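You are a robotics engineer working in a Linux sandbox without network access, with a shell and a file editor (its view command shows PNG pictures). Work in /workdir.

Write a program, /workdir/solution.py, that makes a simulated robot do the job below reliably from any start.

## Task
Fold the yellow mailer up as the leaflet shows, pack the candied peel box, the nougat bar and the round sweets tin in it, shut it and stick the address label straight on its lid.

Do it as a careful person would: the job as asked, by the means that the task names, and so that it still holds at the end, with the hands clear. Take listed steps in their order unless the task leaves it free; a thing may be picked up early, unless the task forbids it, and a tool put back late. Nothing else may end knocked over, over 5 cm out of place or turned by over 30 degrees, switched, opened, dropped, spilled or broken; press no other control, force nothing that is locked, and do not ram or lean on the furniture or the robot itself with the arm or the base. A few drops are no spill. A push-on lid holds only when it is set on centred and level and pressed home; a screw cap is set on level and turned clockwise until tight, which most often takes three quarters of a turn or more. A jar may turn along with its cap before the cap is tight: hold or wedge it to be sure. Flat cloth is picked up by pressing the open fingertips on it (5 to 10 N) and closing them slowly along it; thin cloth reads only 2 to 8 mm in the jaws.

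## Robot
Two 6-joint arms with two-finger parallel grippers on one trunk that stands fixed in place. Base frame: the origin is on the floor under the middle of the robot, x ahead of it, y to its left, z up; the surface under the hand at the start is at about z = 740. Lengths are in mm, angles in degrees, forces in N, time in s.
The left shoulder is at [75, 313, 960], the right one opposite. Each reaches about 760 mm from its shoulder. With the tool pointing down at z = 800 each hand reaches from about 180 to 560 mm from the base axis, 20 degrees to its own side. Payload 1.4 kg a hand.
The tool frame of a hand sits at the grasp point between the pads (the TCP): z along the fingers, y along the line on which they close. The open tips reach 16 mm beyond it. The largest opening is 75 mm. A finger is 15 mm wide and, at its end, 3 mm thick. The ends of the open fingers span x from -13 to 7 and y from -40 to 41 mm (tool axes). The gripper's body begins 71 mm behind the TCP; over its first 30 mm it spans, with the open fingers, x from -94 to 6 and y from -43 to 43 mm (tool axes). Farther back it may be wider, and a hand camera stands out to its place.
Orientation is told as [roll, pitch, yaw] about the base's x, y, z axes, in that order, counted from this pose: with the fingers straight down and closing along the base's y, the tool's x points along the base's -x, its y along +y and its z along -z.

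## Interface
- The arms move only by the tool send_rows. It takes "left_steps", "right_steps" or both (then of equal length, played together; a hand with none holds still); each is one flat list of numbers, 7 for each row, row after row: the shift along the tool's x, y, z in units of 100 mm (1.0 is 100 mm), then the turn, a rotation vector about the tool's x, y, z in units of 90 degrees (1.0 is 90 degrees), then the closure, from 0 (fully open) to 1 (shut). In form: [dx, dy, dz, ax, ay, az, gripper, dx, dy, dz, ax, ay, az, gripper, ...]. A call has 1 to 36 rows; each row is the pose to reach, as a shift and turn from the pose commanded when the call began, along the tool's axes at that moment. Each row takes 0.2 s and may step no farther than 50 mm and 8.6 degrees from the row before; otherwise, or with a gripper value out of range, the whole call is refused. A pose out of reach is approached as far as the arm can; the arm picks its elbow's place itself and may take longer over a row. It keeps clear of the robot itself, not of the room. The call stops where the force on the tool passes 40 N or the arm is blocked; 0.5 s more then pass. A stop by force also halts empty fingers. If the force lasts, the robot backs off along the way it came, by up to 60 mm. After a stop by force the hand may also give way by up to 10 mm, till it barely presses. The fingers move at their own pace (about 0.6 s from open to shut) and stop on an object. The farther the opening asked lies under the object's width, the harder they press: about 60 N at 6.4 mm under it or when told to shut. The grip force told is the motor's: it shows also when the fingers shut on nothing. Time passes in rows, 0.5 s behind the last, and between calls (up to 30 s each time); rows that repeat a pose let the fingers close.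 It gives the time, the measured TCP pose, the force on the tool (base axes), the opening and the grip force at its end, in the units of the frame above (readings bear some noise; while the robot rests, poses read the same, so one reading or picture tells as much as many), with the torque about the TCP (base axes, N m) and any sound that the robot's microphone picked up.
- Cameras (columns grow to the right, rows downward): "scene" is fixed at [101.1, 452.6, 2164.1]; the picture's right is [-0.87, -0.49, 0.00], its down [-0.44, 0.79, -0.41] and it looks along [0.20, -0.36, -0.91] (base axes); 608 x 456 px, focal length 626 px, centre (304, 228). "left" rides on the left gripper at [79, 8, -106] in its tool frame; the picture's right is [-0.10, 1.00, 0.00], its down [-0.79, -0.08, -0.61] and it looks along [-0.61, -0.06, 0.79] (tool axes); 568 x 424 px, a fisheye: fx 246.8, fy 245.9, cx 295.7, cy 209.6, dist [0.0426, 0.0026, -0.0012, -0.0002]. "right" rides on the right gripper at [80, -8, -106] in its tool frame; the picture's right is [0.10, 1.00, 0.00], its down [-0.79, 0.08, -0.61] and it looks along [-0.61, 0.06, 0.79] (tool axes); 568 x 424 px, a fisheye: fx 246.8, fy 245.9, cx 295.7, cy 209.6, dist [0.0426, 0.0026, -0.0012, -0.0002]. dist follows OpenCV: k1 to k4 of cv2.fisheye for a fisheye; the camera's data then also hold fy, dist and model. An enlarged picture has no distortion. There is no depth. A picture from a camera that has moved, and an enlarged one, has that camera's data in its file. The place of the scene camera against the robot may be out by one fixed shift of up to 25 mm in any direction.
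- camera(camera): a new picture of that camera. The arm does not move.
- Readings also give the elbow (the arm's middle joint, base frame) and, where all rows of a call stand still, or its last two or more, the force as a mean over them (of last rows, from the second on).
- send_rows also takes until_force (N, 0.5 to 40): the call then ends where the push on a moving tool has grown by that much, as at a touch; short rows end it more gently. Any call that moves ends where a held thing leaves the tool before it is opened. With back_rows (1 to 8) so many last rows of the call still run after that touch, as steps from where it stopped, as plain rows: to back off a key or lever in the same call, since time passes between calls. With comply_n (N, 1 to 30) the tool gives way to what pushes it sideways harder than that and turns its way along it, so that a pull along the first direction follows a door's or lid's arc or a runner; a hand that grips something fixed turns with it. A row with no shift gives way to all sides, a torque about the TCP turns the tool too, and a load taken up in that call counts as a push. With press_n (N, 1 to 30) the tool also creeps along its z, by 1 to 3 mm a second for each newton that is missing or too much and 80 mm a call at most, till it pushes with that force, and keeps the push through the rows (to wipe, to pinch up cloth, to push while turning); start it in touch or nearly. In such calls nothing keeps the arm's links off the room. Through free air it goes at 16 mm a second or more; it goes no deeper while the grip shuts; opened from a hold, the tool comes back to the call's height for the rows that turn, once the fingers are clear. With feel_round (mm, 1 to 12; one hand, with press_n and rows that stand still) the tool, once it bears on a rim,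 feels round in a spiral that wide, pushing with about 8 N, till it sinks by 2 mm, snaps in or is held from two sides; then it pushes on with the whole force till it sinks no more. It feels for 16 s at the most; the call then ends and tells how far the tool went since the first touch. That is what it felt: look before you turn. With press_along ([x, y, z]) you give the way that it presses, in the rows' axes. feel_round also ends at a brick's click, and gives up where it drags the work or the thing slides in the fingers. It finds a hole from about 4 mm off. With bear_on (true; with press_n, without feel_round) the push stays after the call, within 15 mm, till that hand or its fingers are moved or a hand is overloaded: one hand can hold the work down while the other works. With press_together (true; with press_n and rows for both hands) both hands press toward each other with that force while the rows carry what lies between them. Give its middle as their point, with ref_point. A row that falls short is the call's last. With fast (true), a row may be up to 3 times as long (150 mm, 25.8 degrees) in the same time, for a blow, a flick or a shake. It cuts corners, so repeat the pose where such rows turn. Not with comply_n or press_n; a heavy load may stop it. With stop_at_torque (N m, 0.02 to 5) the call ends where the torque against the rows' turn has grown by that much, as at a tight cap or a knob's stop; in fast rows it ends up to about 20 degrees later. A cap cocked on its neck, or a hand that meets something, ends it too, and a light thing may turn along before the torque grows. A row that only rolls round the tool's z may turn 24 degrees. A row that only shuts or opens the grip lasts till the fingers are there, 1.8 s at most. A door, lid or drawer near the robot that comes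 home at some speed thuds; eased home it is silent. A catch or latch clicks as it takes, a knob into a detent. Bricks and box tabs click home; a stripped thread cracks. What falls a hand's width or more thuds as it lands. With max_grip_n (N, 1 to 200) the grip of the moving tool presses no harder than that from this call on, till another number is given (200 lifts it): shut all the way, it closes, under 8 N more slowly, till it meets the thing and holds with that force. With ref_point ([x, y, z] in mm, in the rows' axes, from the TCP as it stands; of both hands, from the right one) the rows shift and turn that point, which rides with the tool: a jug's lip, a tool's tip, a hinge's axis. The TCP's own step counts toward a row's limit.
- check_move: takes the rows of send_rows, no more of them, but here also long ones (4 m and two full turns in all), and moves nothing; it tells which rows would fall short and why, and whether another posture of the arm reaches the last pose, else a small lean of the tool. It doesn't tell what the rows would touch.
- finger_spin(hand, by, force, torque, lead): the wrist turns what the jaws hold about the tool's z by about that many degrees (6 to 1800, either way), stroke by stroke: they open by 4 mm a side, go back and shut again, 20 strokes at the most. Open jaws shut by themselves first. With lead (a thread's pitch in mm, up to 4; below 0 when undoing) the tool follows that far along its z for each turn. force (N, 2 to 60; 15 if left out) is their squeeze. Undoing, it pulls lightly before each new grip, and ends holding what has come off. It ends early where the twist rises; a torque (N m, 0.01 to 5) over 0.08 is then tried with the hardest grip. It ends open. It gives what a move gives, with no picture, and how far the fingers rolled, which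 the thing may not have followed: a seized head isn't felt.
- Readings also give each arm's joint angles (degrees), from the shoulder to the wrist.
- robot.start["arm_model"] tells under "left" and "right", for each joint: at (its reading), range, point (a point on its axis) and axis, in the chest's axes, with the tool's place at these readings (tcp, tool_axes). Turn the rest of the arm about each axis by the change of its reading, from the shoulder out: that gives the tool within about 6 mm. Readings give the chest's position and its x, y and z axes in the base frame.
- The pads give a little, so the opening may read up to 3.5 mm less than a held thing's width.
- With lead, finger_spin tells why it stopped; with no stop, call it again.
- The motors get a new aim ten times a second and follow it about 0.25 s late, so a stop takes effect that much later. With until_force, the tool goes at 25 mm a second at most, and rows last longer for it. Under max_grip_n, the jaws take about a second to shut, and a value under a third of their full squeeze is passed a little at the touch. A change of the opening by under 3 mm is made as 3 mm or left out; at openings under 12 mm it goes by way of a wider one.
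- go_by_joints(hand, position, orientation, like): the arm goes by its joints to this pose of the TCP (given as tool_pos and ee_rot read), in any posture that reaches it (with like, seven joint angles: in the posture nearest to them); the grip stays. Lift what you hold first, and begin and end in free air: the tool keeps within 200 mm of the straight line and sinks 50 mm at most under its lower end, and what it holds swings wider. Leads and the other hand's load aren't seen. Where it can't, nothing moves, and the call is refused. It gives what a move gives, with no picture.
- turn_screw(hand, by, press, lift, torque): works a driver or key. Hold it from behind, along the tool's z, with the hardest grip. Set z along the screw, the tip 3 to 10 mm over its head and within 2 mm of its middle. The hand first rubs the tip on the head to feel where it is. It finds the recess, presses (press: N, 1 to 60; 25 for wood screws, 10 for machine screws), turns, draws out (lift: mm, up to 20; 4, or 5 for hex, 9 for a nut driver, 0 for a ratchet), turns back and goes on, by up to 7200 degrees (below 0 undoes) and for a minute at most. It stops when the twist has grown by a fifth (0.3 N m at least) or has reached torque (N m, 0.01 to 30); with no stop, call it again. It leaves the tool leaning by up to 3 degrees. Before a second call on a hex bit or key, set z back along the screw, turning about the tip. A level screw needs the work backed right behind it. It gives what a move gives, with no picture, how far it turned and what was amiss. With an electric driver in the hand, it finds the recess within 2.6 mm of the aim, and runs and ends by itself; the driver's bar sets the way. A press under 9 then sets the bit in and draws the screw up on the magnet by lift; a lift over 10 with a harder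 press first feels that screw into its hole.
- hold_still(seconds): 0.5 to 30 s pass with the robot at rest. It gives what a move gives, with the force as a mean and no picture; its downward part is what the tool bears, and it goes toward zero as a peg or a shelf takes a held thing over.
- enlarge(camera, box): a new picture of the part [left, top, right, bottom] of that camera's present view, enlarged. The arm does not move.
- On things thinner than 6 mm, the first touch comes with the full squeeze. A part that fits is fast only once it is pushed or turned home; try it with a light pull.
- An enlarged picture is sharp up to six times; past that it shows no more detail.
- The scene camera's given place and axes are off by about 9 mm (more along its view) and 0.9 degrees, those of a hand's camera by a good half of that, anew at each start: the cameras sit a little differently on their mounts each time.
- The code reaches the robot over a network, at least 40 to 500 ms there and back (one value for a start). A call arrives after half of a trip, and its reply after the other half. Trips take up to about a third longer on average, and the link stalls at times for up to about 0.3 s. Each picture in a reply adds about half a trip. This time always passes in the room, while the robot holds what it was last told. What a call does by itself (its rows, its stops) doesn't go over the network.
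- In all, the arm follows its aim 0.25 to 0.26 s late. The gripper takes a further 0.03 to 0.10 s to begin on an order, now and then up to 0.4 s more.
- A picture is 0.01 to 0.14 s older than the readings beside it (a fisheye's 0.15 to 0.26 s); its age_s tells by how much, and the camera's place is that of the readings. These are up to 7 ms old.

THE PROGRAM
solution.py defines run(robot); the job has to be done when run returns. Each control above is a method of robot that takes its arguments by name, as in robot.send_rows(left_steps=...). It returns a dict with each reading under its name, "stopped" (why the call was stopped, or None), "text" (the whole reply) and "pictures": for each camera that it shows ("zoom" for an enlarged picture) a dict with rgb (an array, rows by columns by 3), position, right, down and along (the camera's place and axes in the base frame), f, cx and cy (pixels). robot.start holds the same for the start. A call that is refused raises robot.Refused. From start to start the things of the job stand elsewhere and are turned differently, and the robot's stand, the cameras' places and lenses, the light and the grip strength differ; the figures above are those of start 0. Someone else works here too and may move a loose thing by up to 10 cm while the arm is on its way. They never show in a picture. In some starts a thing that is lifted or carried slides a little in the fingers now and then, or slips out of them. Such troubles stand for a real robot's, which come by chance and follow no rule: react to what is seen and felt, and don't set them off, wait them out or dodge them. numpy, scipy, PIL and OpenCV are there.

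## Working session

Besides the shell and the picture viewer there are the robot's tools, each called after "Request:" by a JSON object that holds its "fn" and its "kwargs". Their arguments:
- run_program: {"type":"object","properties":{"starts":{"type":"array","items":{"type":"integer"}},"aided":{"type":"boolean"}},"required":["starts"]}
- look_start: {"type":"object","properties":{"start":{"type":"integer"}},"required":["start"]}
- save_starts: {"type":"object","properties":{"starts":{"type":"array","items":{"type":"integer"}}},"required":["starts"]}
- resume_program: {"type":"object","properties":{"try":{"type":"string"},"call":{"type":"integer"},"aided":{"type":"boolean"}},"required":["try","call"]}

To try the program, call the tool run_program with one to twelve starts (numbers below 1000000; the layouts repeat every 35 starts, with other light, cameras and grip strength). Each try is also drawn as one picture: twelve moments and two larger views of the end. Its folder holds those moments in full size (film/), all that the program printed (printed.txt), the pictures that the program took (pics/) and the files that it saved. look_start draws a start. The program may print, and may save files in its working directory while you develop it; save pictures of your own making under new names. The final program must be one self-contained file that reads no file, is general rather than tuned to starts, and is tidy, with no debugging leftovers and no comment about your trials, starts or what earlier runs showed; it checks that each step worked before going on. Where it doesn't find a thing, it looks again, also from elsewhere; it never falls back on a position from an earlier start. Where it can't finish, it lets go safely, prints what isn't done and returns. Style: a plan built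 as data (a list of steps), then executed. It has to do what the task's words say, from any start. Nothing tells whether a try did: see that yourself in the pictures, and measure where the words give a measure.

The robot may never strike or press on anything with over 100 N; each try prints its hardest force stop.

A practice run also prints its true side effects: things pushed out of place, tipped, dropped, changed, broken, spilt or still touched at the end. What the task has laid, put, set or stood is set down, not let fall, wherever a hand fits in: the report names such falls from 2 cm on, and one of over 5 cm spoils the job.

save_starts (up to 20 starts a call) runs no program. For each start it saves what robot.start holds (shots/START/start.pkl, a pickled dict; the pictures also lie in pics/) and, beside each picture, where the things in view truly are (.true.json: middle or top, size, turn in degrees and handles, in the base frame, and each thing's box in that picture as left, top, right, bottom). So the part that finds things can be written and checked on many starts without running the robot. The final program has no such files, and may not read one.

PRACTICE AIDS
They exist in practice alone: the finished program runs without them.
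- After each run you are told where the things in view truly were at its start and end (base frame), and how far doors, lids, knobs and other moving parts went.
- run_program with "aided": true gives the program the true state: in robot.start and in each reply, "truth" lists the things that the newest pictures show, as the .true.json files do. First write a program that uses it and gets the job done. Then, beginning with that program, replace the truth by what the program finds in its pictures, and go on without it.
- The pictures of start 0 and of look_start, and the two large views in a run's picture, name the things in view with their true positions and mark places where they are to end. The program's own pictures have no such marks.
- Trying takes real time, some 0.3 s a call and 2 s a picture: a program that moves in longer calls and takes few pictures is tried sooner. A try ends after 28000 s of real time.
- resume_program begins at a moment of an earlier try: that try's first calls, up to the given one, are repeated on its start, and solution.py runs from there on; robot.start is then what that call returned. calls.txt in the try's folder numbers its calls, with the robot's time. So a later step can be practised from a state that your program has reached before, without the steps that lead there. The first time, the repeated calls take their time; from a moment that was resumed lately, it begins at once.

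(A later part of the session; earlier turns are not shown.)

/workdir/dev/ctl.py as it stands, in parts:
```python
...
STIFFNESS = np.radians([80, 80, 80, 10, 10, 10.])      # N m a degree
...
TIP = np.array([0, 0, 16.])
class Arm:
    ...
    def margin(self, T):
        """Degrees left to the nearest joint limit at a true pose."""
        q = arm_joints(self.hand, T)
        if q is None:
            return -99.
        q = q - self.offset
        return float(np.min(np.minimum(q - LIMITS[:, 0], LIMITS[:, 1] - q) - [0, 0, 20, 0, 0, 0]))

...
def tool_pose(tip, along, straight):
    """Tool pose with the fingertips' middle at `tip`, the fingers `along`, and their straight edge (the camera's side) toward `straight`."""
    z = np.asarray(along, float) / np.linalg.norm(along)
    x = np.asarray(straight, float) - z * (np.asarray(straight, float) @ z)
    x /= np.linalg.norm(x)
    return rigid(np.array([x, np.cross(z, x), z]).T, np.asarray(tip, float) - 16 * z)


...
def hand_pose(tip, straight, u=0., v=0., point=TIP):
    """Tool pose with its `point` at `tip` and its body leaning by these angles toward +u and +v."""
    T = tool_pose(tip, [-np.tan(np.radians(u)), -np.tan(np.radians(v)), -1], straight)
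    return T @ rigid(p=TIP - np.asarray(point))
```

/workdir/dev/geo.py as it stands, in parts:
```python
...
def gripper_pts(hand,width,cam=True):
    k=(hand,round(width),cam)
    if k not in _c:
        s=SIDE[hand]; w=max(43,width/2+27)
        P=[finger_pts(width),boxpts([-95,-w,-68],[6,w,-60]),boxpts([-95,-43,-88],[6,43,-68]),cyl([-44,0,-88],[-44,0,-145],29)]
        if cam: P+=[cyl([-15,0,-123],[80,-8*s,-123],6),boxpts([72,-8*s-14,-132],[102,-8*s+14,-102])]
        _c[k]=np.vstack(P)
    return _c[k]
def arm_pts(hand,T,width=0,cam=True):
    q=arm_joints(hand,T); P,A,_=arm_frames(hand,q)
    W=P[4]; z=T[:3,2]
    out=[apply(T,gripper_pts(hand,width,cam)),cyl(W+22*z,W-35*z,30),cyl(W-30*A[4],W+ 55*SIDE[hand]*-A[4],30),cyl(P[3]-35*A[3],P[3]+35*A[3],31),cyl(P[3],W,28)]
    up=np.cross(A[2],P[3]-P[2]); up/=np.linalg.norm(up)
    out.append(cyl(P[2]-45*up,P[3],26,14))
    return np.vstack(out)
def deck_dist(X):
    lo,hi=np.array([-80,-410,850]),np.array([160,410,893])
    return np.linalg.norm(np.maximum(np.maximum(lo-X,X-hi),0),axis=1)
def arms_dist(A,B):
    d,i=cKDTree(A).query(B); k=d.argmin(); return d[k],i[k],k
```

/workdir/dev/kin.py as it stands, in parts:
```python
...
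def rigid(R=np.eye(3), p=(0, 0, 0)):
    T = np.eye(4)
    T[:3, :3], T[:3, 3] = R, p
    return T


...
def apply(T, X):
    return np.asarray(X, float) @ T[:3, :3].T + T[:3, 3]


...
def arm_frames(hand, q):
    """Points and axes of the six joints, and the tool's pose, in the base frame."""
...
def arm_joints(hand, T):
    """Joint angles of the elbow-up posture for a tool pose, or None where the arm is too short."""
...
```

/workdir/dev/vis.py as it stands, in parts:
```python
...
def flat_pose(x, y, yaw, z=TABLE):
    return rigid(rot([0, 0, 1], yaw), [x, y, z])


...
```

View /workdir/pics/t.png

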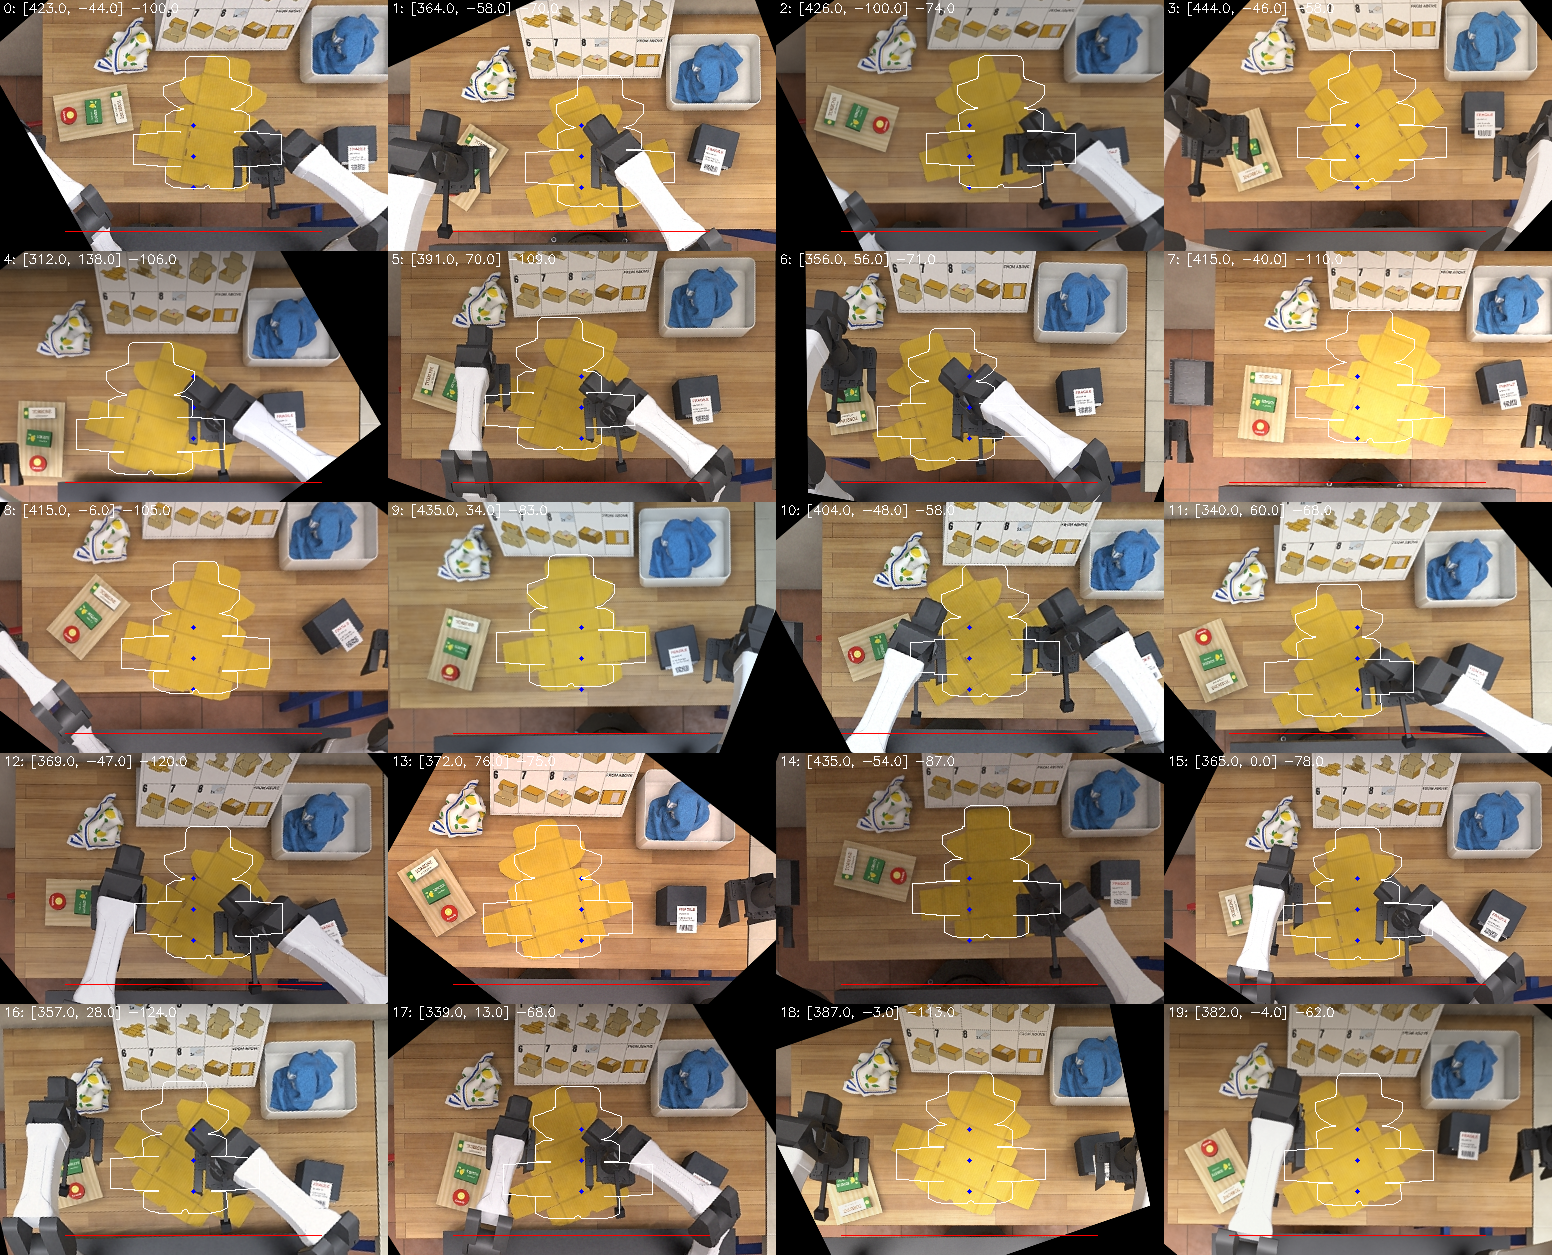

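```bash
cd /workdir && cat > dev/plan.py <<'E'
"""Dev only: articulated mailer, clearances of hand poses (given in the mailer's frame), drawings."""
from geo import *
import pickle
np.set_printoptions(suppress=True,precision=1,linewidth=200)
def panels(a):
    """a: dict of hinge angles -> {name: (T, polygon)}; polygon in flat coordinates, T takes flat (u,v,z) to the folded frame."""
    def hinge(p,axis,ang):
        R=rot(axis,ang); p=np.array([*p,1.5]); return rigid(R,p-R@p)
    g=lambda k:a.get(k,0); out={}
    rect=lambda u0,u1,v0,v1:np.array([(u0,v0),(u1,v0),(u1,v1),(u0,v1)],float)
    out['base']=(np.eye(4),rect(-88.3,88.3,-54,54))
    F=hinge((0,-54),(-1,0,0),g('F')); Bk=hinge((0,54),(1,0,0),g('B')); L=Bk@hinge((0,127),(1,0,0),g('lid'))
    out['F']=(F,rect(-84.9,84.9,-126.3,-54)); out['B']=(Bk,rect(-84.9,84.9,54,126.8)); out['lid']=(L,rect(-76.6,76.6,127,229.6))
    out['tuck']=(L@hinge((0,229.6),(1,0,0),g('tuck')),np.array([(-71.8,229.6),(71.8,229.6),(71.8,274),(65.5,290.5),(49,296),(-49,296),(-65.5,290.5),(-71.8,274)]))
    ear=np.array([(84.9,56.5),(130.5,56.5),(134.4,60.5),(134.4,108.5),(109.5,122.8),(84.9,124.5)])
    wing=np.array([(76.6,129),(88,130.5),(99,135),(110,142),(125,156),(140,173),(140,201.5),(76.6,223.5)])
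    for s,n in ((1,'r'),(-1,'l')):
        ax=(0,-s,0); m=np.array([s,1])
        out[n+'fe']=(F@hinge((s*84.9,0),ax,g(n+'fe')),ear*[s,-1]); out[n+'be']=(Bk@hinge((s*84.9,0),ax,g(n+'be')),ear*m)
        out[n+'W']=(L@hinge((s*76.6,0),ax,g(n+'W')),wing*m)
        O=hinge((s*88.3,0),ax,g(n+'O')); T=O@hinge((s*161.3,0),ax,g(n+'T')); I=T@hinge((s*168.2,0),ax,g(n+'I'))
        out[n+'O']=(O,rect(88.3,161.3,-54.8,54.8)*m); out[n+'T']=(T,rect(161.3,168.2,-51,51)*m); out[n+'I']=(I,np.array([(168.2,-51),(238,-48),(238,48),(168.2,51)])*m)
    return out
def panel_dist(T,poly,X):
    """distance of points to a panel (3 thick)"""
    Y=apply(inv(T),X); P=Y[:,:2]; d=np.full(len(P),1e9); sg=[]
    for a,b in zip(poly,np.roll(poly,-1,0)):
        e=b-a; t=np.clip((P-a)@e/(e@e),0,1); d=np.minimum(d,np.linalg.norm(P-a-t[:,None]*e,axis=1)); sg.append(e[0]*(P-a)[:,1]-e[1]*(P-a)[:,0])
    sg=np.array(sg); d[(sg>=0).all(0)|(sg<=0).all(0)]=0
    return np.hypot(d,np.abs(Y[:,2]-1.5))-1.5
class Fake(Arm):
    def __init__(s,hand):
        s.hand=hand; s.offset=np.zeros(6); s.flex=np.zeros(6); s.play=0; s.slack=0; s.heading=np.zeros(6)
def ordered(hand,T,F):
    q=arm_joints(hand,T); P,A,_=arm_frames(hand,q)
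    return arm_frames(hand,q+np.sum(np.cross(apply(T,TIP)-P,F)*A,1)*1e-3/STIFFNESS)[2]
BOXES=[(312,138),(340,60),(339,13),(364,-58),(426,-100),(444,-46),(435,34),(391,70)]
def check(name,boxes=BOXES,angles=None,near=12,**hands):
    """hands: left=(T, width, force) in the mailer's frame"""
    rows=[]
    for b in boxes:
        B=flat_pose(b[0],b[1],b[2] if len(b)>2 else -90); pts={}; cmd={}; r={}
        for h,(T,w,*f) in hands.items():
            W=B@T; r['m'+h[0]]=Fake(h).margin(W)
            if r['m'+h[0]]<-50: continue
            pts[h]=arm_pts(h,W,w); r['deck'+h[0]]=deck_dist(pts[h]).min(); r['q3'+h[0]]=-arm_joints(h,W)[2]
            C=ordered(h,W,B[:3,:3]@np.array(f[0],float)) if f else W
            cmd[h]=arm_pts(h,C,w) if arm_joints(h,C) is not None else pts[h]
        if len(pts)==2: r['arms']=arms_dist(*pts.values())[0]; r['cmd']=arms_dist(*cmd.values())[0]
        rows.append(r)
    keys=sorted({k for r in rows for k in r})
    s=name+': '+' '.join(f"{k}={min(r.get(k,99) for r in rows):.0f}@{int(np.argmin([r.get(k,99) for r in rows]))}" for k in keys)
    for h,(T,w,*f) in hands.items():
        X=apply(T,gripper_pts(h,w)); body=X[np.linalg.norm(X-apply(T,TIP),axis=1)>w/2+20]
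        s+=f' | {h[0]} low={X[:,2].min():.0f},{body[:,2].min():.0f}'
        if angles is not None:
            for n,(P,poly) in panels(angles).items():
                d=panel_dist(P,poly,X)
                if d.min()<near and n!='base': s+=f' {n}:{d.min():.0f}({apply(inv(T),X[d.argmin()])[2]:.0f})'
    print(s)
def draw(angles,box=(400,0),**hands):
    """three views: from the robot, from the right, from above"""
    ims=[]; B=flat_pose(*box,-90)
    for ax,lo,hi in (((0,2),(-300,-10),(300,290)),((1,2),(-240,-10),(200,290)),((0,1),(-300,-160),(300,140))):
        im=np.full((hi[1]-lo[1],hi[0]-lo[0],3),255,np.uint8)
        px=lambda X:np.c_[X[:,ax[0]]-lo[0],hi[1]-X[:,ax[1]]].astype(int)
        for (h,(T,w,*f)),col in zip(hands.items(),((200,120,60),(60,60,220))):
            X=apply(inv(B),arm_pts(h,B@T,w)) if arm_joints(h,B@T) is not None else apply(T,gripper_pts(h,w))
            for p in px(X): cv2.circle(im,tuple(map(int,p)),0,col,-1)
        for n,(P,poly) in panels(angles).items():
            cv2.polylines(im,[px(apply(P,np.c_[poly,np.full(len(poly),1.5)]))],True,(0,130,0),1)
        ims.append(im)
    return np.hstack(ims)
def sheet(ims): cv2.imwrite('/workdir/pics/t.png',np.vstack(ims))
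def finger(T0,w,toward):
    """tool point of the fingertip that lies toward this direction"""
    return np.array([0,np.sign(T0[:3,1]@np.array(toward,float))*w/2,16])
E
cat > /tmp/a.py <<'E'
import sys; sys.path.insert(0,'/workdir/dev')
from plan import *
def pad(u,v,z,lean,w,st):
    T=hand_pose([0,0,0],st,0,lean); return hand_pose([u,v,z],st,0,lean,finger(T,w,[0,-1,0]))
for az,lean,c in ((180,38,(35,12)),(135,38,(35,22)),(120,35,(35,30)),(90,30,(35,42))):
    d=np.array([np.cos(np.radians(az)),np.sin(np.radians(az)),0])
    H=tool_pose([*c,3],np.array([0,0,-1])-np.tan(np.radians(lean))*d,d)@rigid(p=[-6,0,0])
    for t in (0,30):
        cc,s=np.cos(np.radians(t)),np.sin(np.radians(t))
        check(f'az{az} t{t}',left=(H,75,[0,0,-22]),right=(pad(40,-54-73*cc,73*s,-10,35,[1,0,0]),35,[0,8*cc,-8*s]))
E
python3 /tmp/a.py
```

```text
az180 t0: arms=27@1 cmd=0@1 deckl=100@0 deckr=0@0 ml=19@0 mr=24@3 q3l=-136@0 q3r=-131@3 | l low=3,29 | r low=-0,17
az180 t30: arms=17@0 cmd=0@1 deckl=100@0 deckr=0@0 ml=19@0 mr=28@3 q3l=-136@0 q3r=-127@3 | l low=3,29 | r low=36,53
az135 t0: arms=38@0 cmd=1@7 deckl=99@4 deckr=0@0 ml=-99@4 mr=24@3 q3l=-106@0 q3r=-131@3 | l low=3,29 | r low=-0,17
az135 t30: arms=21@0 cmd=1@0 deckl=99@4 deckr=0@0 ml=-99@4 mr=28@3 q3l=-106@0 q3r=-127@3 | l low=3,29 | r low=36,53
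az120 t0: arms=47@0 cmd=10@1 deckl=99@3 deckr=0@0 ml=-99@3 mr=24@3 q3l=-98@0 q3r=-131@3 | l low=3,30 | r low=-0,17
az120 t30: arms=31@0 cmd=16@0 deckl=99@3 deckr=0@0 ml=-99@3 mr=28@3 q3l=-98@0 q3r=-127@3 | l low=3,30 | r low=36,53
az90 t0: arms=50@7 cmd=31@7 deckl=99@3 deckr=0@0 ml=-99@3 mr=24@3 q3l=-89@0 q3r=-131@3 | l low=3,32 | r low=-0,17
az90 t30: arms=35@7 cmd=11@7 deckl=99@3 deckr=0@0 ml=-99@3 mr=28@3 q3l=-89@0 q3r=-127@3 | l low=3,32 | r low=36,53
```

```bash
cd /workdir; ls; ls dev runs; wc -l dev/*.py; cat solution.py
```

```text
dev
pics
runs
shots
solution.py
start0
dev:
__pycache__
base.py
ctl.py
geo.py
harness.py
kin.py
plan.py
show.py
vis.py

runs:
002_start0
003_start0
004_start7
005_start7
006_start7
007_start14
008_start14
009_start14
010_start14
010_start3
011_start14
012_start14
013_start14
014_start14
015_start14
016_start14
017_start14
018_start14
019_start14
020_start14
021_start14
   25 dev/base.py
  308 dev/ctl.py
   41 dev/geo.py
   64 dev/harness.py
   87 dev/kin.py
   77 dev/plan.py
   14 dev/show.py
  154 dev/vis.py
  770 total
import sys; sys.path.insert(0,'/workdir/dev')
from ctl import *
from harness import *
def run(robot):
    rig=start(robot,Rig,('020',123))
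    try:
        B=rig.box; W=lambda f: B[:3,:3]@np.array(f,float)
        G=lambda u,z,lean=-35: B@hand_pose([u,0,z],[0,-1,0],lean,0)
        rig.move(80,0,right=[B@hand_pose([75,0,20],[1,0,0],38,0,(6,0,16)),B@hand_pose([150,0,20],[1,0,0],25,0,(6,0,16))])
        rig.move(40,0,right=[(B@hand_pose([150,0,2],[1,0,0],25,0,(6,0,16)),W([0,0,-15]))])
        for path,dwell,f in (([(-130,60),(-50,50),(-35,35)],20,0),([(-130,60),(-50,50),(-35,35),(-28,18)],1,0),([(-130,60),(-50,50),(-35,35),(-28,5)],1,6),([(-130,60),(-50,50),(-35,35),(-28,5)],10,15)):
            way=[G(*p) for p in path]
            rig.move(70,0,left=way+[(way[-1],W([0,0,-f]))]); note(rig,f'{path[-1]}',['left'])
            rig.wait(dwell)
            snap(rig,'on',half=260)
            rig.move(70,0,left=way[::-1]+[G(-170,70)]); note(rig,'   off',['left'])
            rig.wait(2); snap(rig,'off',half=260)
        rig.wait(30); note(rig,'30s',['left']); save(rig)
    except Exception:
        log(traceback.format_exc())
```

```bash
cd /workdir; cat dev/ctl.py dev/kin.py dev/harness.py
```

```text
from vis import *

HANDS = ('left', 'right')
STIFFNESS = np.radians([80, 80, 80, 10, 10, 10.])      # N m a degree
FRICTION = np.array([0.3, 1.0, 0.65, 0.75, 0.6, 0.55])    # degrees by which each joint trails its order


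class Trouble(Exception):
    """A step that can't be carried on."""


def gravity(hand, q):
    """Torque (N m) that the arm's own weight puts on each joint."""
    P, A, T = arm_frames(hand, q)
    masses = [(1.4, (P[1] + P[2]) / 2, 1), (1.0, (P[2] + P[3]) / 2, 2), (0.4, (P[3] + P[4]) / 2, 3), (0.35, P[4], 4),
              (0.65, apply(T, [-35, 0, -95]), 5)]
    return np.array([sum(9.81e-3 * m * ((c - P[j])[0] * A[j, 1] - (c - P[j])[1] * A[j, 0]) for m, c, k in masses if k >= j)
                     for j in range(6)])


def between(A, B, t):
    d = untwist(inv(A) @ B)
    return A @ twist(d * t)


def distance(A, B):
    d = untwist(inv(A) @ B)
    return np.linalg.norm(d[:3]), np.linalg.norm(d[3:])


TIP = np.array([0, 0, 16.])


class Arm:
    """One arm: what it reads, where its tool truly is, and what it was last told."""

    def __init__(self, hand, reply):
        self.hand = hand
        self.offset, self.flex, self.play = np.zeros(6), np.array([0, .1, .1, .8, .8, 0]), 0.25
        self.mount = np.eye(4)
        self.heading = np.zeros(6)
        self.slack, self.q = 0., None
        self.read(reply)
        self.told = self.reading.copy()
        self.goal, self.force, self.grip = self.pose, np.zeros(3), 0.

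    def read(self, reply):
        self.reading = rigid(rpy2R(reply[self.hand + '_ee_rot']), reply[self.hand + '_tool_pos'])
        self.width = reply[self.hand + '_grip_width']
        q = np.delete(reply[self.hand + '_joint angles'], 2)
        fine = arm_joints(self.hand, self.reading)
        q = fine if fine is not None and np.abs(fine - q).max() < 0.3 else q
        if self.q is not None:
            self.slack = float(np.clip(self.slack + (q[0] - self.q[0]) / 0.25, -1, 1))
        self.q = q

    def error(self, q, slack):
        """True joint angles less the read ones."""
        return self.offset + self.flex * gravity(self.hand, q) - np.eye(6)[0] * self.play * slack

    @property
    def pose(self):
        return arm_frames(self.hand, self.q + self.error(self.q, self.slack))[2]

    @property
    def tip(self):
        return apply(self.pose, TIP)

    def margin(self, T):
        """Degrees left to the nearest joint limit at a true pose."""
        q = arm_joints(self.hand, T)
        if q is None:
            return -99.
        q = q - self.offset
        return float(np.min(np.minimum(q - LIMITS[:, 0], LIMITS[:, 1] - q) - [0, 0, 20, 0, 0, 0]))

    def orders(self, poses, forces):
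        """Poses to tell the motors, so that the tool passes these true poses and pushes with these forces."""
        out, at, heading, slack = [], self.q.copy(), self.heading.copy(), self.slack
        for T, force in zip(poses, forces):
            true = arm_joints(self.hand, T)
            if true is None:
                raise Trouble(f'the {self.hand} arm is too short for its path')
            q = true - self.error(true, slack)
            if abs(q[0] - at[0]) > 0.3:
                slack = np.sign(q[0] - at[0])
                q = true - self.error(true, slack)
            moved = np.abs(q - at) > 0.12
            heading = np.where(moved, np.sign(q - at), heading)
            at = np.where(moved, q, at)
            P, A, _ = arm_frames(self.hand, true)
            torque = np.sum(np.cross(apply(T, TIP) - P, force) * A, 1) * 1e-3
            order = np.clip(q + heading * FRICTION + torque / STIFFNESS, LIMITS[:, 0] + 4, LIMITS[:, 1] - 4)
            out.append(arm_frames(self.hand, order)[2])
        self.heading, self.aimed, self.ordered = heading, q, order
        return out


class Rig:
    """Both arms and the cameras."""

    def __init__(self, robot):
        self.robot, self.reply = robot, robot.start
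        self.arm = {h: Arm(h, robot.start) for h in HANDS}
        self.scene = View(robot.start['pictures']['scene'])
        self.heard = []

    def take(self, reply):
        self.reply = reply
        for arm in self.arm.values():
            arm.read(reply)

    def wait(self, seconds):
        self.take(self.robot.hold_still(seconds=seconds))

    def move(self, speed=150., settle=0, grip=None, options=None, **paths):
        """Take the tools through waypoints (one, or a list): true poses, or pairs of a pose and the force to push with there."""
        dense = {}
        for h, path in paths.items():
            arm = self.arm[h]
            path = [(arm.goal, arm.force)] + [w if isinstance(w, tuple) else (w, np.zeros(3)) for w in (path if isinstance(path, list) else [path])]
            costs = [max(d / speed, a / min(speed / 3, 32), np.linalg.norm(np.subtract(f, g)) / 20) / 0.2
                     for (A, f), (B, g) in zip(path, path[1:]) for d, a in [distance(A, B)]]
            dense[h] = (path, np.r_[0, np.cumsum(np.maximum(costs, 1e-6))])
        rows = max(int(np.ceil(marks[-1] - 1e-3)) for _, marks in dense.values()) or 1
        told = {}
        for h, (path, marks) in dense.items():
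            arm, poses, forces = self.arm[h], [], []
            for t in np.interp(np.linspace(0, marks[-1], rows + 1)[1:], marks, np.arange(len(path))):
                k = min(int(t), len(path) - 2)
                poses.append(between(path[k][0], path[k + 1][0], t - k))
                forces.append((k + 1 - t) * np.asarray(path[k][1]) + (t - k) * np.asarray(path[k + 1][1]))
            told[h] = arm.orders(poses, forces)
            arm.goal, arm.force, arm.grip = poses[-1], forces[-1], (grip or {}).get(h, arm.grip)
        self.send(told, settle, options or {})

    def send(self, told, settle, options):
        last, rows = {h: self.arm[h].told for h in told}, []
        for k in range(len(next(iter(told.values())))):
            n = max(int(max(d / 48, a / 8.3)) + 1 for d, a in (distance(last[h], told[h][k]) for h in told))
            rows += [{h: between(last[h], told[h][k], (i + 1) / n) for h in told} for i in range(n)]
            last = rows[-1]
        rows += [last] * settle
        for first in range(0, len(rows), 36):
            part, steps = rows[first:first + 36], {}
            for h in told:
                arm = self.arm[h]
                back = inv(arm.told)
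                steps[h + '_steps'] = [float(x) for row in part
                                       for x in (*untwist(back @ row[h]) / [100, 100, 100, 90, 90, 90], arm.grip)]
            self.take(self.robot.send_rows(**steps, **options))
            for h in told:
                self.arm[h].told = part[-1][h]
            short = [h for h in told if self.reply['stopped'] or f'{h} hand out of reach' in self.reply['text']]
            for h in short:
                arm = self.arm[h]
                arm.told, arm.goal, arm.force, arm.heading = arm.reading.copy(), arm.pose, np.zeros(3), np.zeros(6)
                arm.ordered = arm.aimed = arm.q.copy()
            if short:
                return

    def trim(self, hand, gain=1.):
        """In free air and at rest: learn what the motors were truly told from where the arm has got to."""
        arm = self.arm[hand]
        arm.told = arm_frames(hand, arm.ordered + gain * (arm.q - arm.aimed))[2]

    def reach(self, speed=150., within=1.5, grip=None, **paths):
        """Move through free air, and correct till the fingertips are there."""
        self.move(speed, 2, grip=grip, **paths)
        for _ in range(3):
            off = {}
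            for h in paths:
                arm = self.arm[h]
                self.trim(h)
                T = paths[h][-1] if isinstance(paths[h], list) else paths[h]
                if np.linalg.norm(arm.tip - apply(T, TIP)) > within or distance(arm.pose, T)[1] > max(within, 1.5):
                    off[h] = T
            if not off:
                return
            paths = off
            self.move(speed, 1, **paths)

    def route(self, hand, *poses):
        """Poses on the way through these ones, with the joints turning evenly between them."""
        joints = [arm_joints(hand, T) for T in (self.arm[hand].goal, *poses)]
        if any(q is None for q in joints):
            raise Trouble(f'the {hand} arm is too short for its path')
        return [arm_frames(hand, a + (b - a) * t)[2] for a, b in zip(joints, joints[1:]) for t in np.linspace(0, 1, 9)[1:]]

    def look(self, camera, box=None):
        """A new picture, with the camera where it truly is."""
        if box is None:
            view = View(self.robot.camera(camera=camera)['pictures'][camera])
        else:
            view = View(self.robot.enlarge(camera=camera, box=[int(x) for x in box])['pictures']['zoom'])
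        if camera == 'scene':
            view.pose = self.scene.pose.copy()
        else:
            arm = self.arm[camera]
            view.pose = arm.pose @ arm.told_mount @ arm.mount
        return view

    def zoom(self, points, margin=10):
        """The scene camera's picture of the part where these points lie."""
        px = self.scene.project(points)
        height, width = self.scene.rgb.shape[:2]
        low, high = np.clip(px.min(0) - margin, 0, [width - 40, height - 40]), np.clip(px.max(0) + margin, 40, [width, height])
        return self.look('scene', [*low, *high])


def tool_pose(tip, along, straight):
    """Tool pose with the fingertips' middle at `tip`, the fingers `along`, and their straight edge (the camera's side) toward `straight`."""
    z = np.asarray(along, float) / np.linalg.norm(along)
    x = np.asarray(straight, float) - z * (np.asarray(straight, float) @ z)
    x /= np.linalg.norm(x)
    return rigid(np.array([x, np.cross(z, x), z]).T, np.asarray(tip, float) - 16 * z)


def park_pose(hand):
    return tool_pose([230, -470 * SIDE[hand], 960], [0, 0, -1], [-1, 0, 0])


def survey_poses(arm, blank):
    """Poses from which a hand's camera sees the flat blank, with the joints well spread."""
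    s, poses = SIDE[arm.hand], []
    out = blank[:3, 3] - [60, -300 * s, TABLE]
    out /= np.linalg.norm(out)
    across = np.cross([0, 0, s], out)
    for ahead, aside, height, lean, tilt, spin in [(-70, -60, 150, 0, 0, -40), (-110, 10, 90, 35, -20, -10), (-20, -70, 80, 25, 30, 50),
                                                   (20, 0, 110, 10, 0, 0), (40, 60, 90, 40, 15, 30), (-40, 80, 100, 15, -25, -45),
                                                   (-60, 20, 70, 50, 20, -20), (-30, -30, 130, 0, -10, 80)]:
        R = rot(out, -s * tilt) @ rot(np.cross(out, [0, 0, 1]), lean) @ rot([0, 0, s], spin)
        T = tool_pose(blank[:3, 3] + ahead * out + aside * across + [0, 0, height], R @ [0, 0, -1], R @ -out)
        if arm.margin(T) > 8:
            poses.append(T)
    return poses


def calibrate(rig, blank, sights, tips):
    """Fit both arms' errors, the hand cameras' mounts and the blank's pose to what the cameras saw."""
    loads = [gravity(h, q) for h, q, _, _ in sights]
    usual = np.r_[np.zeros(6), [.1, .1, .8, .8], .25, np.zeros(6)]
    spread = np.r_[np.full(6, 2.), [.08, .15, .6, .6], .1, [4, 4, 10, .7, .7, .7]]

    def unpack(x):
        for h, part in zip(HANDS, x[3:].reshape(2, -1)):
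            arm, p = rig.arm[h], usual + spread * part
            arm.offset, arm.flex, arm.play, arm.mount = p[:6], np.r_[0, p[6:10], 0], p[10], twist(p[11:])
        return blank @ twist([x[0] * 20, x[1] * 20, 0, 0, 0, x[2] * 1.5])

    def misfits(x):
        T, out = unpack(x), []
        for (h, q, slack, camera), load in zip(sights, loads):
            arm = rig.arm[h]
            model = arm_frames(h, q + arm.offset + arm.flex * load - np.eye(6)[0] * arm.play * slack)[2]
            out.append(untwist(inv(model) @ T @ camera @ inv(arm.told_mount @ arm.mount)))
        return np.array(out)

    def errors(x):
        out = [np.ravel(misfits(x) / [1.2, 1.2, 1.2, .3, .3, .3]), x]
        for h, view, points, px in tips:
            arm = rig.arm[h]
            out.append(np.ravel(view.project(points, arm.told_mount @ arm.mount) - px) / 1.)
        return np.concatenate(out)

    x = least_squares(errors, np.zeros(3 + 2 * len(usual)), loss='soft_l1', f_scale=2., max_nfev=12).x
    return unpack(x), np.linalg.norm(misfits(x)[:, :3], axis=1)


def survey(rig):
    """Find the flat blank, and use it as a target to calibrate the arms and the cameras."""
    rig.reach(220, 30, **{h: park_pose(h) for h in HANDS})
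    view = rig.look('scene')
    blank, score = find_blank(view)
    rig.scene.pose = fit_camera(view, blank, (8, 4, 2))[0]
    view = rig.zoom(apply(blank, np.c_[OUTLINE, 0 * OUTLINE[:, 0]]))
    rig.scene.pose, misfit, seen = fit_camera(view, blank, (6, 3, 2))
    sights, tips = [], []
    for h in HANDS:
        arm, closeups = rig.arm[h], []
        for T in survey_poses(arm, blank):
            rig.move(220, 4, **{h: T})
            raw = View(rig.robot.camera(camera=h)['pictures'][h])
            arm.told_mount = inv(arm.reading) @ raw.told
            pose, misfit, seen = fit_camera(raw, blank, (40, 25, 12, 6, 3, 2))
            if seen.sum() > 70 and np.median(np.abs(misfit)) < 0.7:
                sights.append((h, arm.q.copy(), arm.slack, inv(blank) @ pose))
            if len(closeups) < 3:
                closeups.append(View(rig.robot.enlarge(camera=h, box=[206, 130, 386, 260])['pictures']['zoom']))
        close = closeups[0]
        close.pose, close.bright = arm.told_mount, np.max([c.bright for c in closeups], 0)
        found = fingertips(close, np.eye(4), arm.width)
        if found:
            tips.append((h, close, *found))
        rig.trim(h)
        rig.move(220, **{h: [between(arm.goal, park_pose(h), 0.4) + rigid(np.zeros((3, 3)), [0, 0, 40]) - np.diag([0, 0, 0, 1]), park_pose(h)]})
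    placed, misfit = calibrate(rig, blank, sights, tips)
    rig.scene.pose = placed @ inv(blank) @ rig.scene.pose
    for arm in rig.arm.values():
        arm.goal = arm.pose
    rig.box = placed
    rig.debug = dict(sights=sights, tips=[(h, a, b) for h, _, a, b in tips], misfit=misfit)


def hand_pose(tip, straight, u=0., v=0., point=TIP):
    """Tool pose with its `point` at `tip` and its body leaning by these angles toward +u and +v."""
    T = tool_pose(tip, [-np.tan(np.radians(u)), -np.tan(np.radians(v)), -1], straight)
    return T @ rigid(p=TIP - np.asarray(point))
import numpy as np, cv2
from scipy.spatial.transform import Rotation as Rot
from scipy.optimize import least_squares

DOWN = np.diag([-1., 1., -1.])
SIDE = {'left': -1, 'right': 1}
LIMITS = np.array([[-148, 173], [-88, 118], [2, 175], [-88, 88], [2, 178], [-118, 118]], float)


def rot(axis, degrees):
    axis = np.asarray(axis, float)
    return Rot.from_rotvec(axis / np.linalg.norm(axis) * degrees, degrees=True).as_matrix()


def rpy2R(rpy):
    return Rot.from_euler('xyz', rpy, degrees=True).as_matrix() @ DOWN


def R2rpy(R):
    return Rot.from_matrix(R @ DOWN).as_euler('xyz', degrees=True)


def rigid(R=np.eye(3), p=(0, 0, 0)):
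    T = np.eye(4)
    T[:3, :3], T[:3, 3] = R, p
    return T


def twist(x):
    """Rigid motion from a shift (mm) and a rotation vector (degrees)."""
    return rigid(Rot.from_rotvec(np.radians(x[3:6])).as_matrix(), x[:3])


def untwist(T):
    return np.r_[T[:3, 3], Rot.from_matrix(T[:3, :3]).as_rotvec(degrees=True)]


def apply(T, X):
    return np.asarray(X, float) @ T[:3, :3].T + T[:3, 3]


inv = np.linalg.inv


def arm_frames(hand, q):
    """Points and axes of the six joints, and the tool's pose, in the base frame."""
    s = SIDE[hand]
    points = np.array([[60, 0, 0], [80, 0, 0], [80, 0, 264], [20, 0, 509], [20, 0, 583], [20, 0, 583.]]) + [0, -300 * s, 960]
    axes = np.array([[0, 0, s], [0, 1, 0], [0, 1, 0], [0, 1, 0], [s, 0, 0], [0, 1, 0.]])
    T, P, A = np.eye(4), [], []
    for p, a, angle in zip(points, axes, np.radians(q)):
        P.append(apply(T, p))
        A.append(T[:3, :3] @ a)
        R = cv2.Rodrigues(a * angle)[0]
        T = T @ rigid(R, p - R @ p)
    tool = rigid(np.array([[1, 0, 0], [0, 0, s], [0, -s, 0.]]), [64, -133.7 * s, 1543])
    return np.array(P), np.array(A), T @ tool


def arm_joints(hand, T):
    """Joint angles of the elbow-up posture for a tool pose, or None where the arm is too short."""
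    s = SIDE[hand]
    wrist = apply(T, [-44, 0, -166.3]) - [60, -300 * s, 960]
    heading = np.arctan2(wrist[1], wrist[0])
    out, across = np.array([np.cos(heading), np.sin(heading), 0]), np.array([-np.sin(heading), np.cos(heading), 0])
    z = T[:3, 2]
    pitch = np.arctan2(z @ out, z[2])
    if pitch < -0.5:
        pitch += 2 * np.pi
    q5 = np.arccos(np.clip(s * (z @ across), -1, 1))
    r, h = wrist @ out - 20 - 74 * np.sin(pitch), wrist[2] - 74 * np.cos(pitch)
    upper, fore, crank = 264., np.hypot(245, 60), np.arctan2(60, 245)
    c = (r * r + h * h - upper ** 2 - fore ** 2) / (2 * upper * fore)
    if abs(c) > 1:
        return None
    bend = np.arccos(c)
    q2 = np.arctan2(r, h) - np.arctan2(fore * np.sin(bend), upper + fore * np.cos(bend))
    q3 = bend + crank
    q = np.degrees([s * heading, q2, q3, pitch - q2 - q3, q5, 0])
    R = arm_frames(hand, q)[2][:3, :3].T @ T[:3, :3]
    q[5] = s * np.degrees(np.arctan2(R[1, 0], R[0, 0]))
    return q


def joint_margin(hand, T):
    q = arm_joints(hand, T)
    return -99. if q is None else float(np.min(np.minimum(q - LIMITS[:, 0], LIMITS[:, 1] - q)))
"""Dev only: logs calls, saves the rig's state after each step so a try can be resumed."""
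import pickle, os, glob, time, traceback, numpy as np
np.set_printoptions(suppress=True, linewidth=220, precision=1)
LOG = None
def log(*a):
    print(*a, file=LOG, flush=True)
SHORT = {'front wall':'F','back wall':'B','right front ear':'rfe','left front ear':'lfe','right back ear':'rbe','left back ear':'lbe','right outer wall':'rO','left outer wall':'lO',
 'right wall top':'rT','left wall top':'lT','right inner wall':'rI','left inner wall':'lI','right lid wing':'rW','left lid wing':'lW'}
def angles(truth):
    out = []
    for t in truth or []:
        n = t['name'].replace('yellow mailer ', '')
        if 'now' in t and abs(t['now']) > 0.15: out.append(f"{SHORT.get(n, n)}={t['now']:.{int(abs(t['now'])<10)}f}")
        if t['name'] == 'yellow mailer': out.append(f"box={t['centre']},{t['yaw']},t{t['tilt']}")
    return ' '.join(sorted(out))
class Spy:
    def __init__(s, robot, n=0):
        s._r, s.n, s.start, s.Refused, s.truth, s.t = robot, n, robot.start, robot.Refused, robot.start.get('truth'), 0
    def __getattr__(s, name):
        f = getattr(s._r, name)
        def call(**kw):
            s.n += 1
            r = f(**kw)
            s.truth = r.get('truth', s.truth); s.t = r.get('time_s', s.t)
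            extra = [l for l in r['text'].split('\n') if not l.startswith(('time_s', 'left_', 'right_', 'chest', 'left joints', 'right joints', 'taken')) and 'times; it has' not in l]
            if extra or r['stopped']: log(f'   !{s.n} {name}', r['stopped'], extra)
            return r
        return call
def start(robot, Rig, state=None):
    global LOG
    LOG = open('log.txt', 'w')
    if state:
        run, n = state
        rig = pickle.load(open(glob.glob(f'/workdir/runs/{run}*/state_{n}.pkl')[0], 'rb'))
        rig.robot = Spy(robot, n)
    else:
        rig = Rig(Spy(robot))
    return rig
def save(rig, name=''):
    spy = rig.robot; rig.robot = None; reply = rig.reply
    rig.reply = {k: v for k, v in reply.items() if k not in ('pictures', 'truth')}
    pickle.dump(rig, open(f'state_{spy.n}.pkl', 'wb')); rig.robot = spy
    log(f'== {name} call {spy.n} t={spy.t}', angles(spy.truth))
def note(rig, name='', hands=('left', 'right')):
    B = np.linalg.inv(rig.box); s = ''
    for h in hands:
        a = rig.arm[h]; tip = B[:3, :3] @ a.tip + B[:3, 3]; g = B @ a.goal
        s += f" {h[0]}:{tip} e{tip - (g[:3, 3] + 16 * g[:3, 2])} w{a.width:.0f}"
    record(rig)
    log(f'{rig.robot.n} {name}{s} |', angles(rig.robot.truth))
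DATA = []
def record(rig):
    r = rig.reply
    DATA.append({h: dict(told=a.told.copy(), q=a.q.copy(), F=r.get(h + '_mean force', r[h + '_force']), M=r[h + '_wrist_torque']) for h, a in rig.arm.items()})
    pickle.dump(DATA, open('data.pkl', 'wb'))
def snap(rig, name, half=200, centre=(0, 40, 40), hands=()):
    import cv2
    from kin import apply
    c = np.array(centre); 
    v = rig.zoom(apply(rig.box, [c + [a * half, b * half * .8, 0] for a in (-1, 1) for b in (-1, 1)]), 0)
    ims = [v.rgb] + [cv2.resize(rig.look(h).rgb, (611, 456)) for h in hands]
    im = np.ascontiguousarray(np.hstack(ims)[:, :, ::-1]); cv2.putText(im, f'{rig.robot.n} {name}', (5, 18), 0, .6, (255, 255, 255), 2)
    cv2.imwrite(f'snap_{rig.robot.n:04d}.png', im)
    note(rig, name)
```

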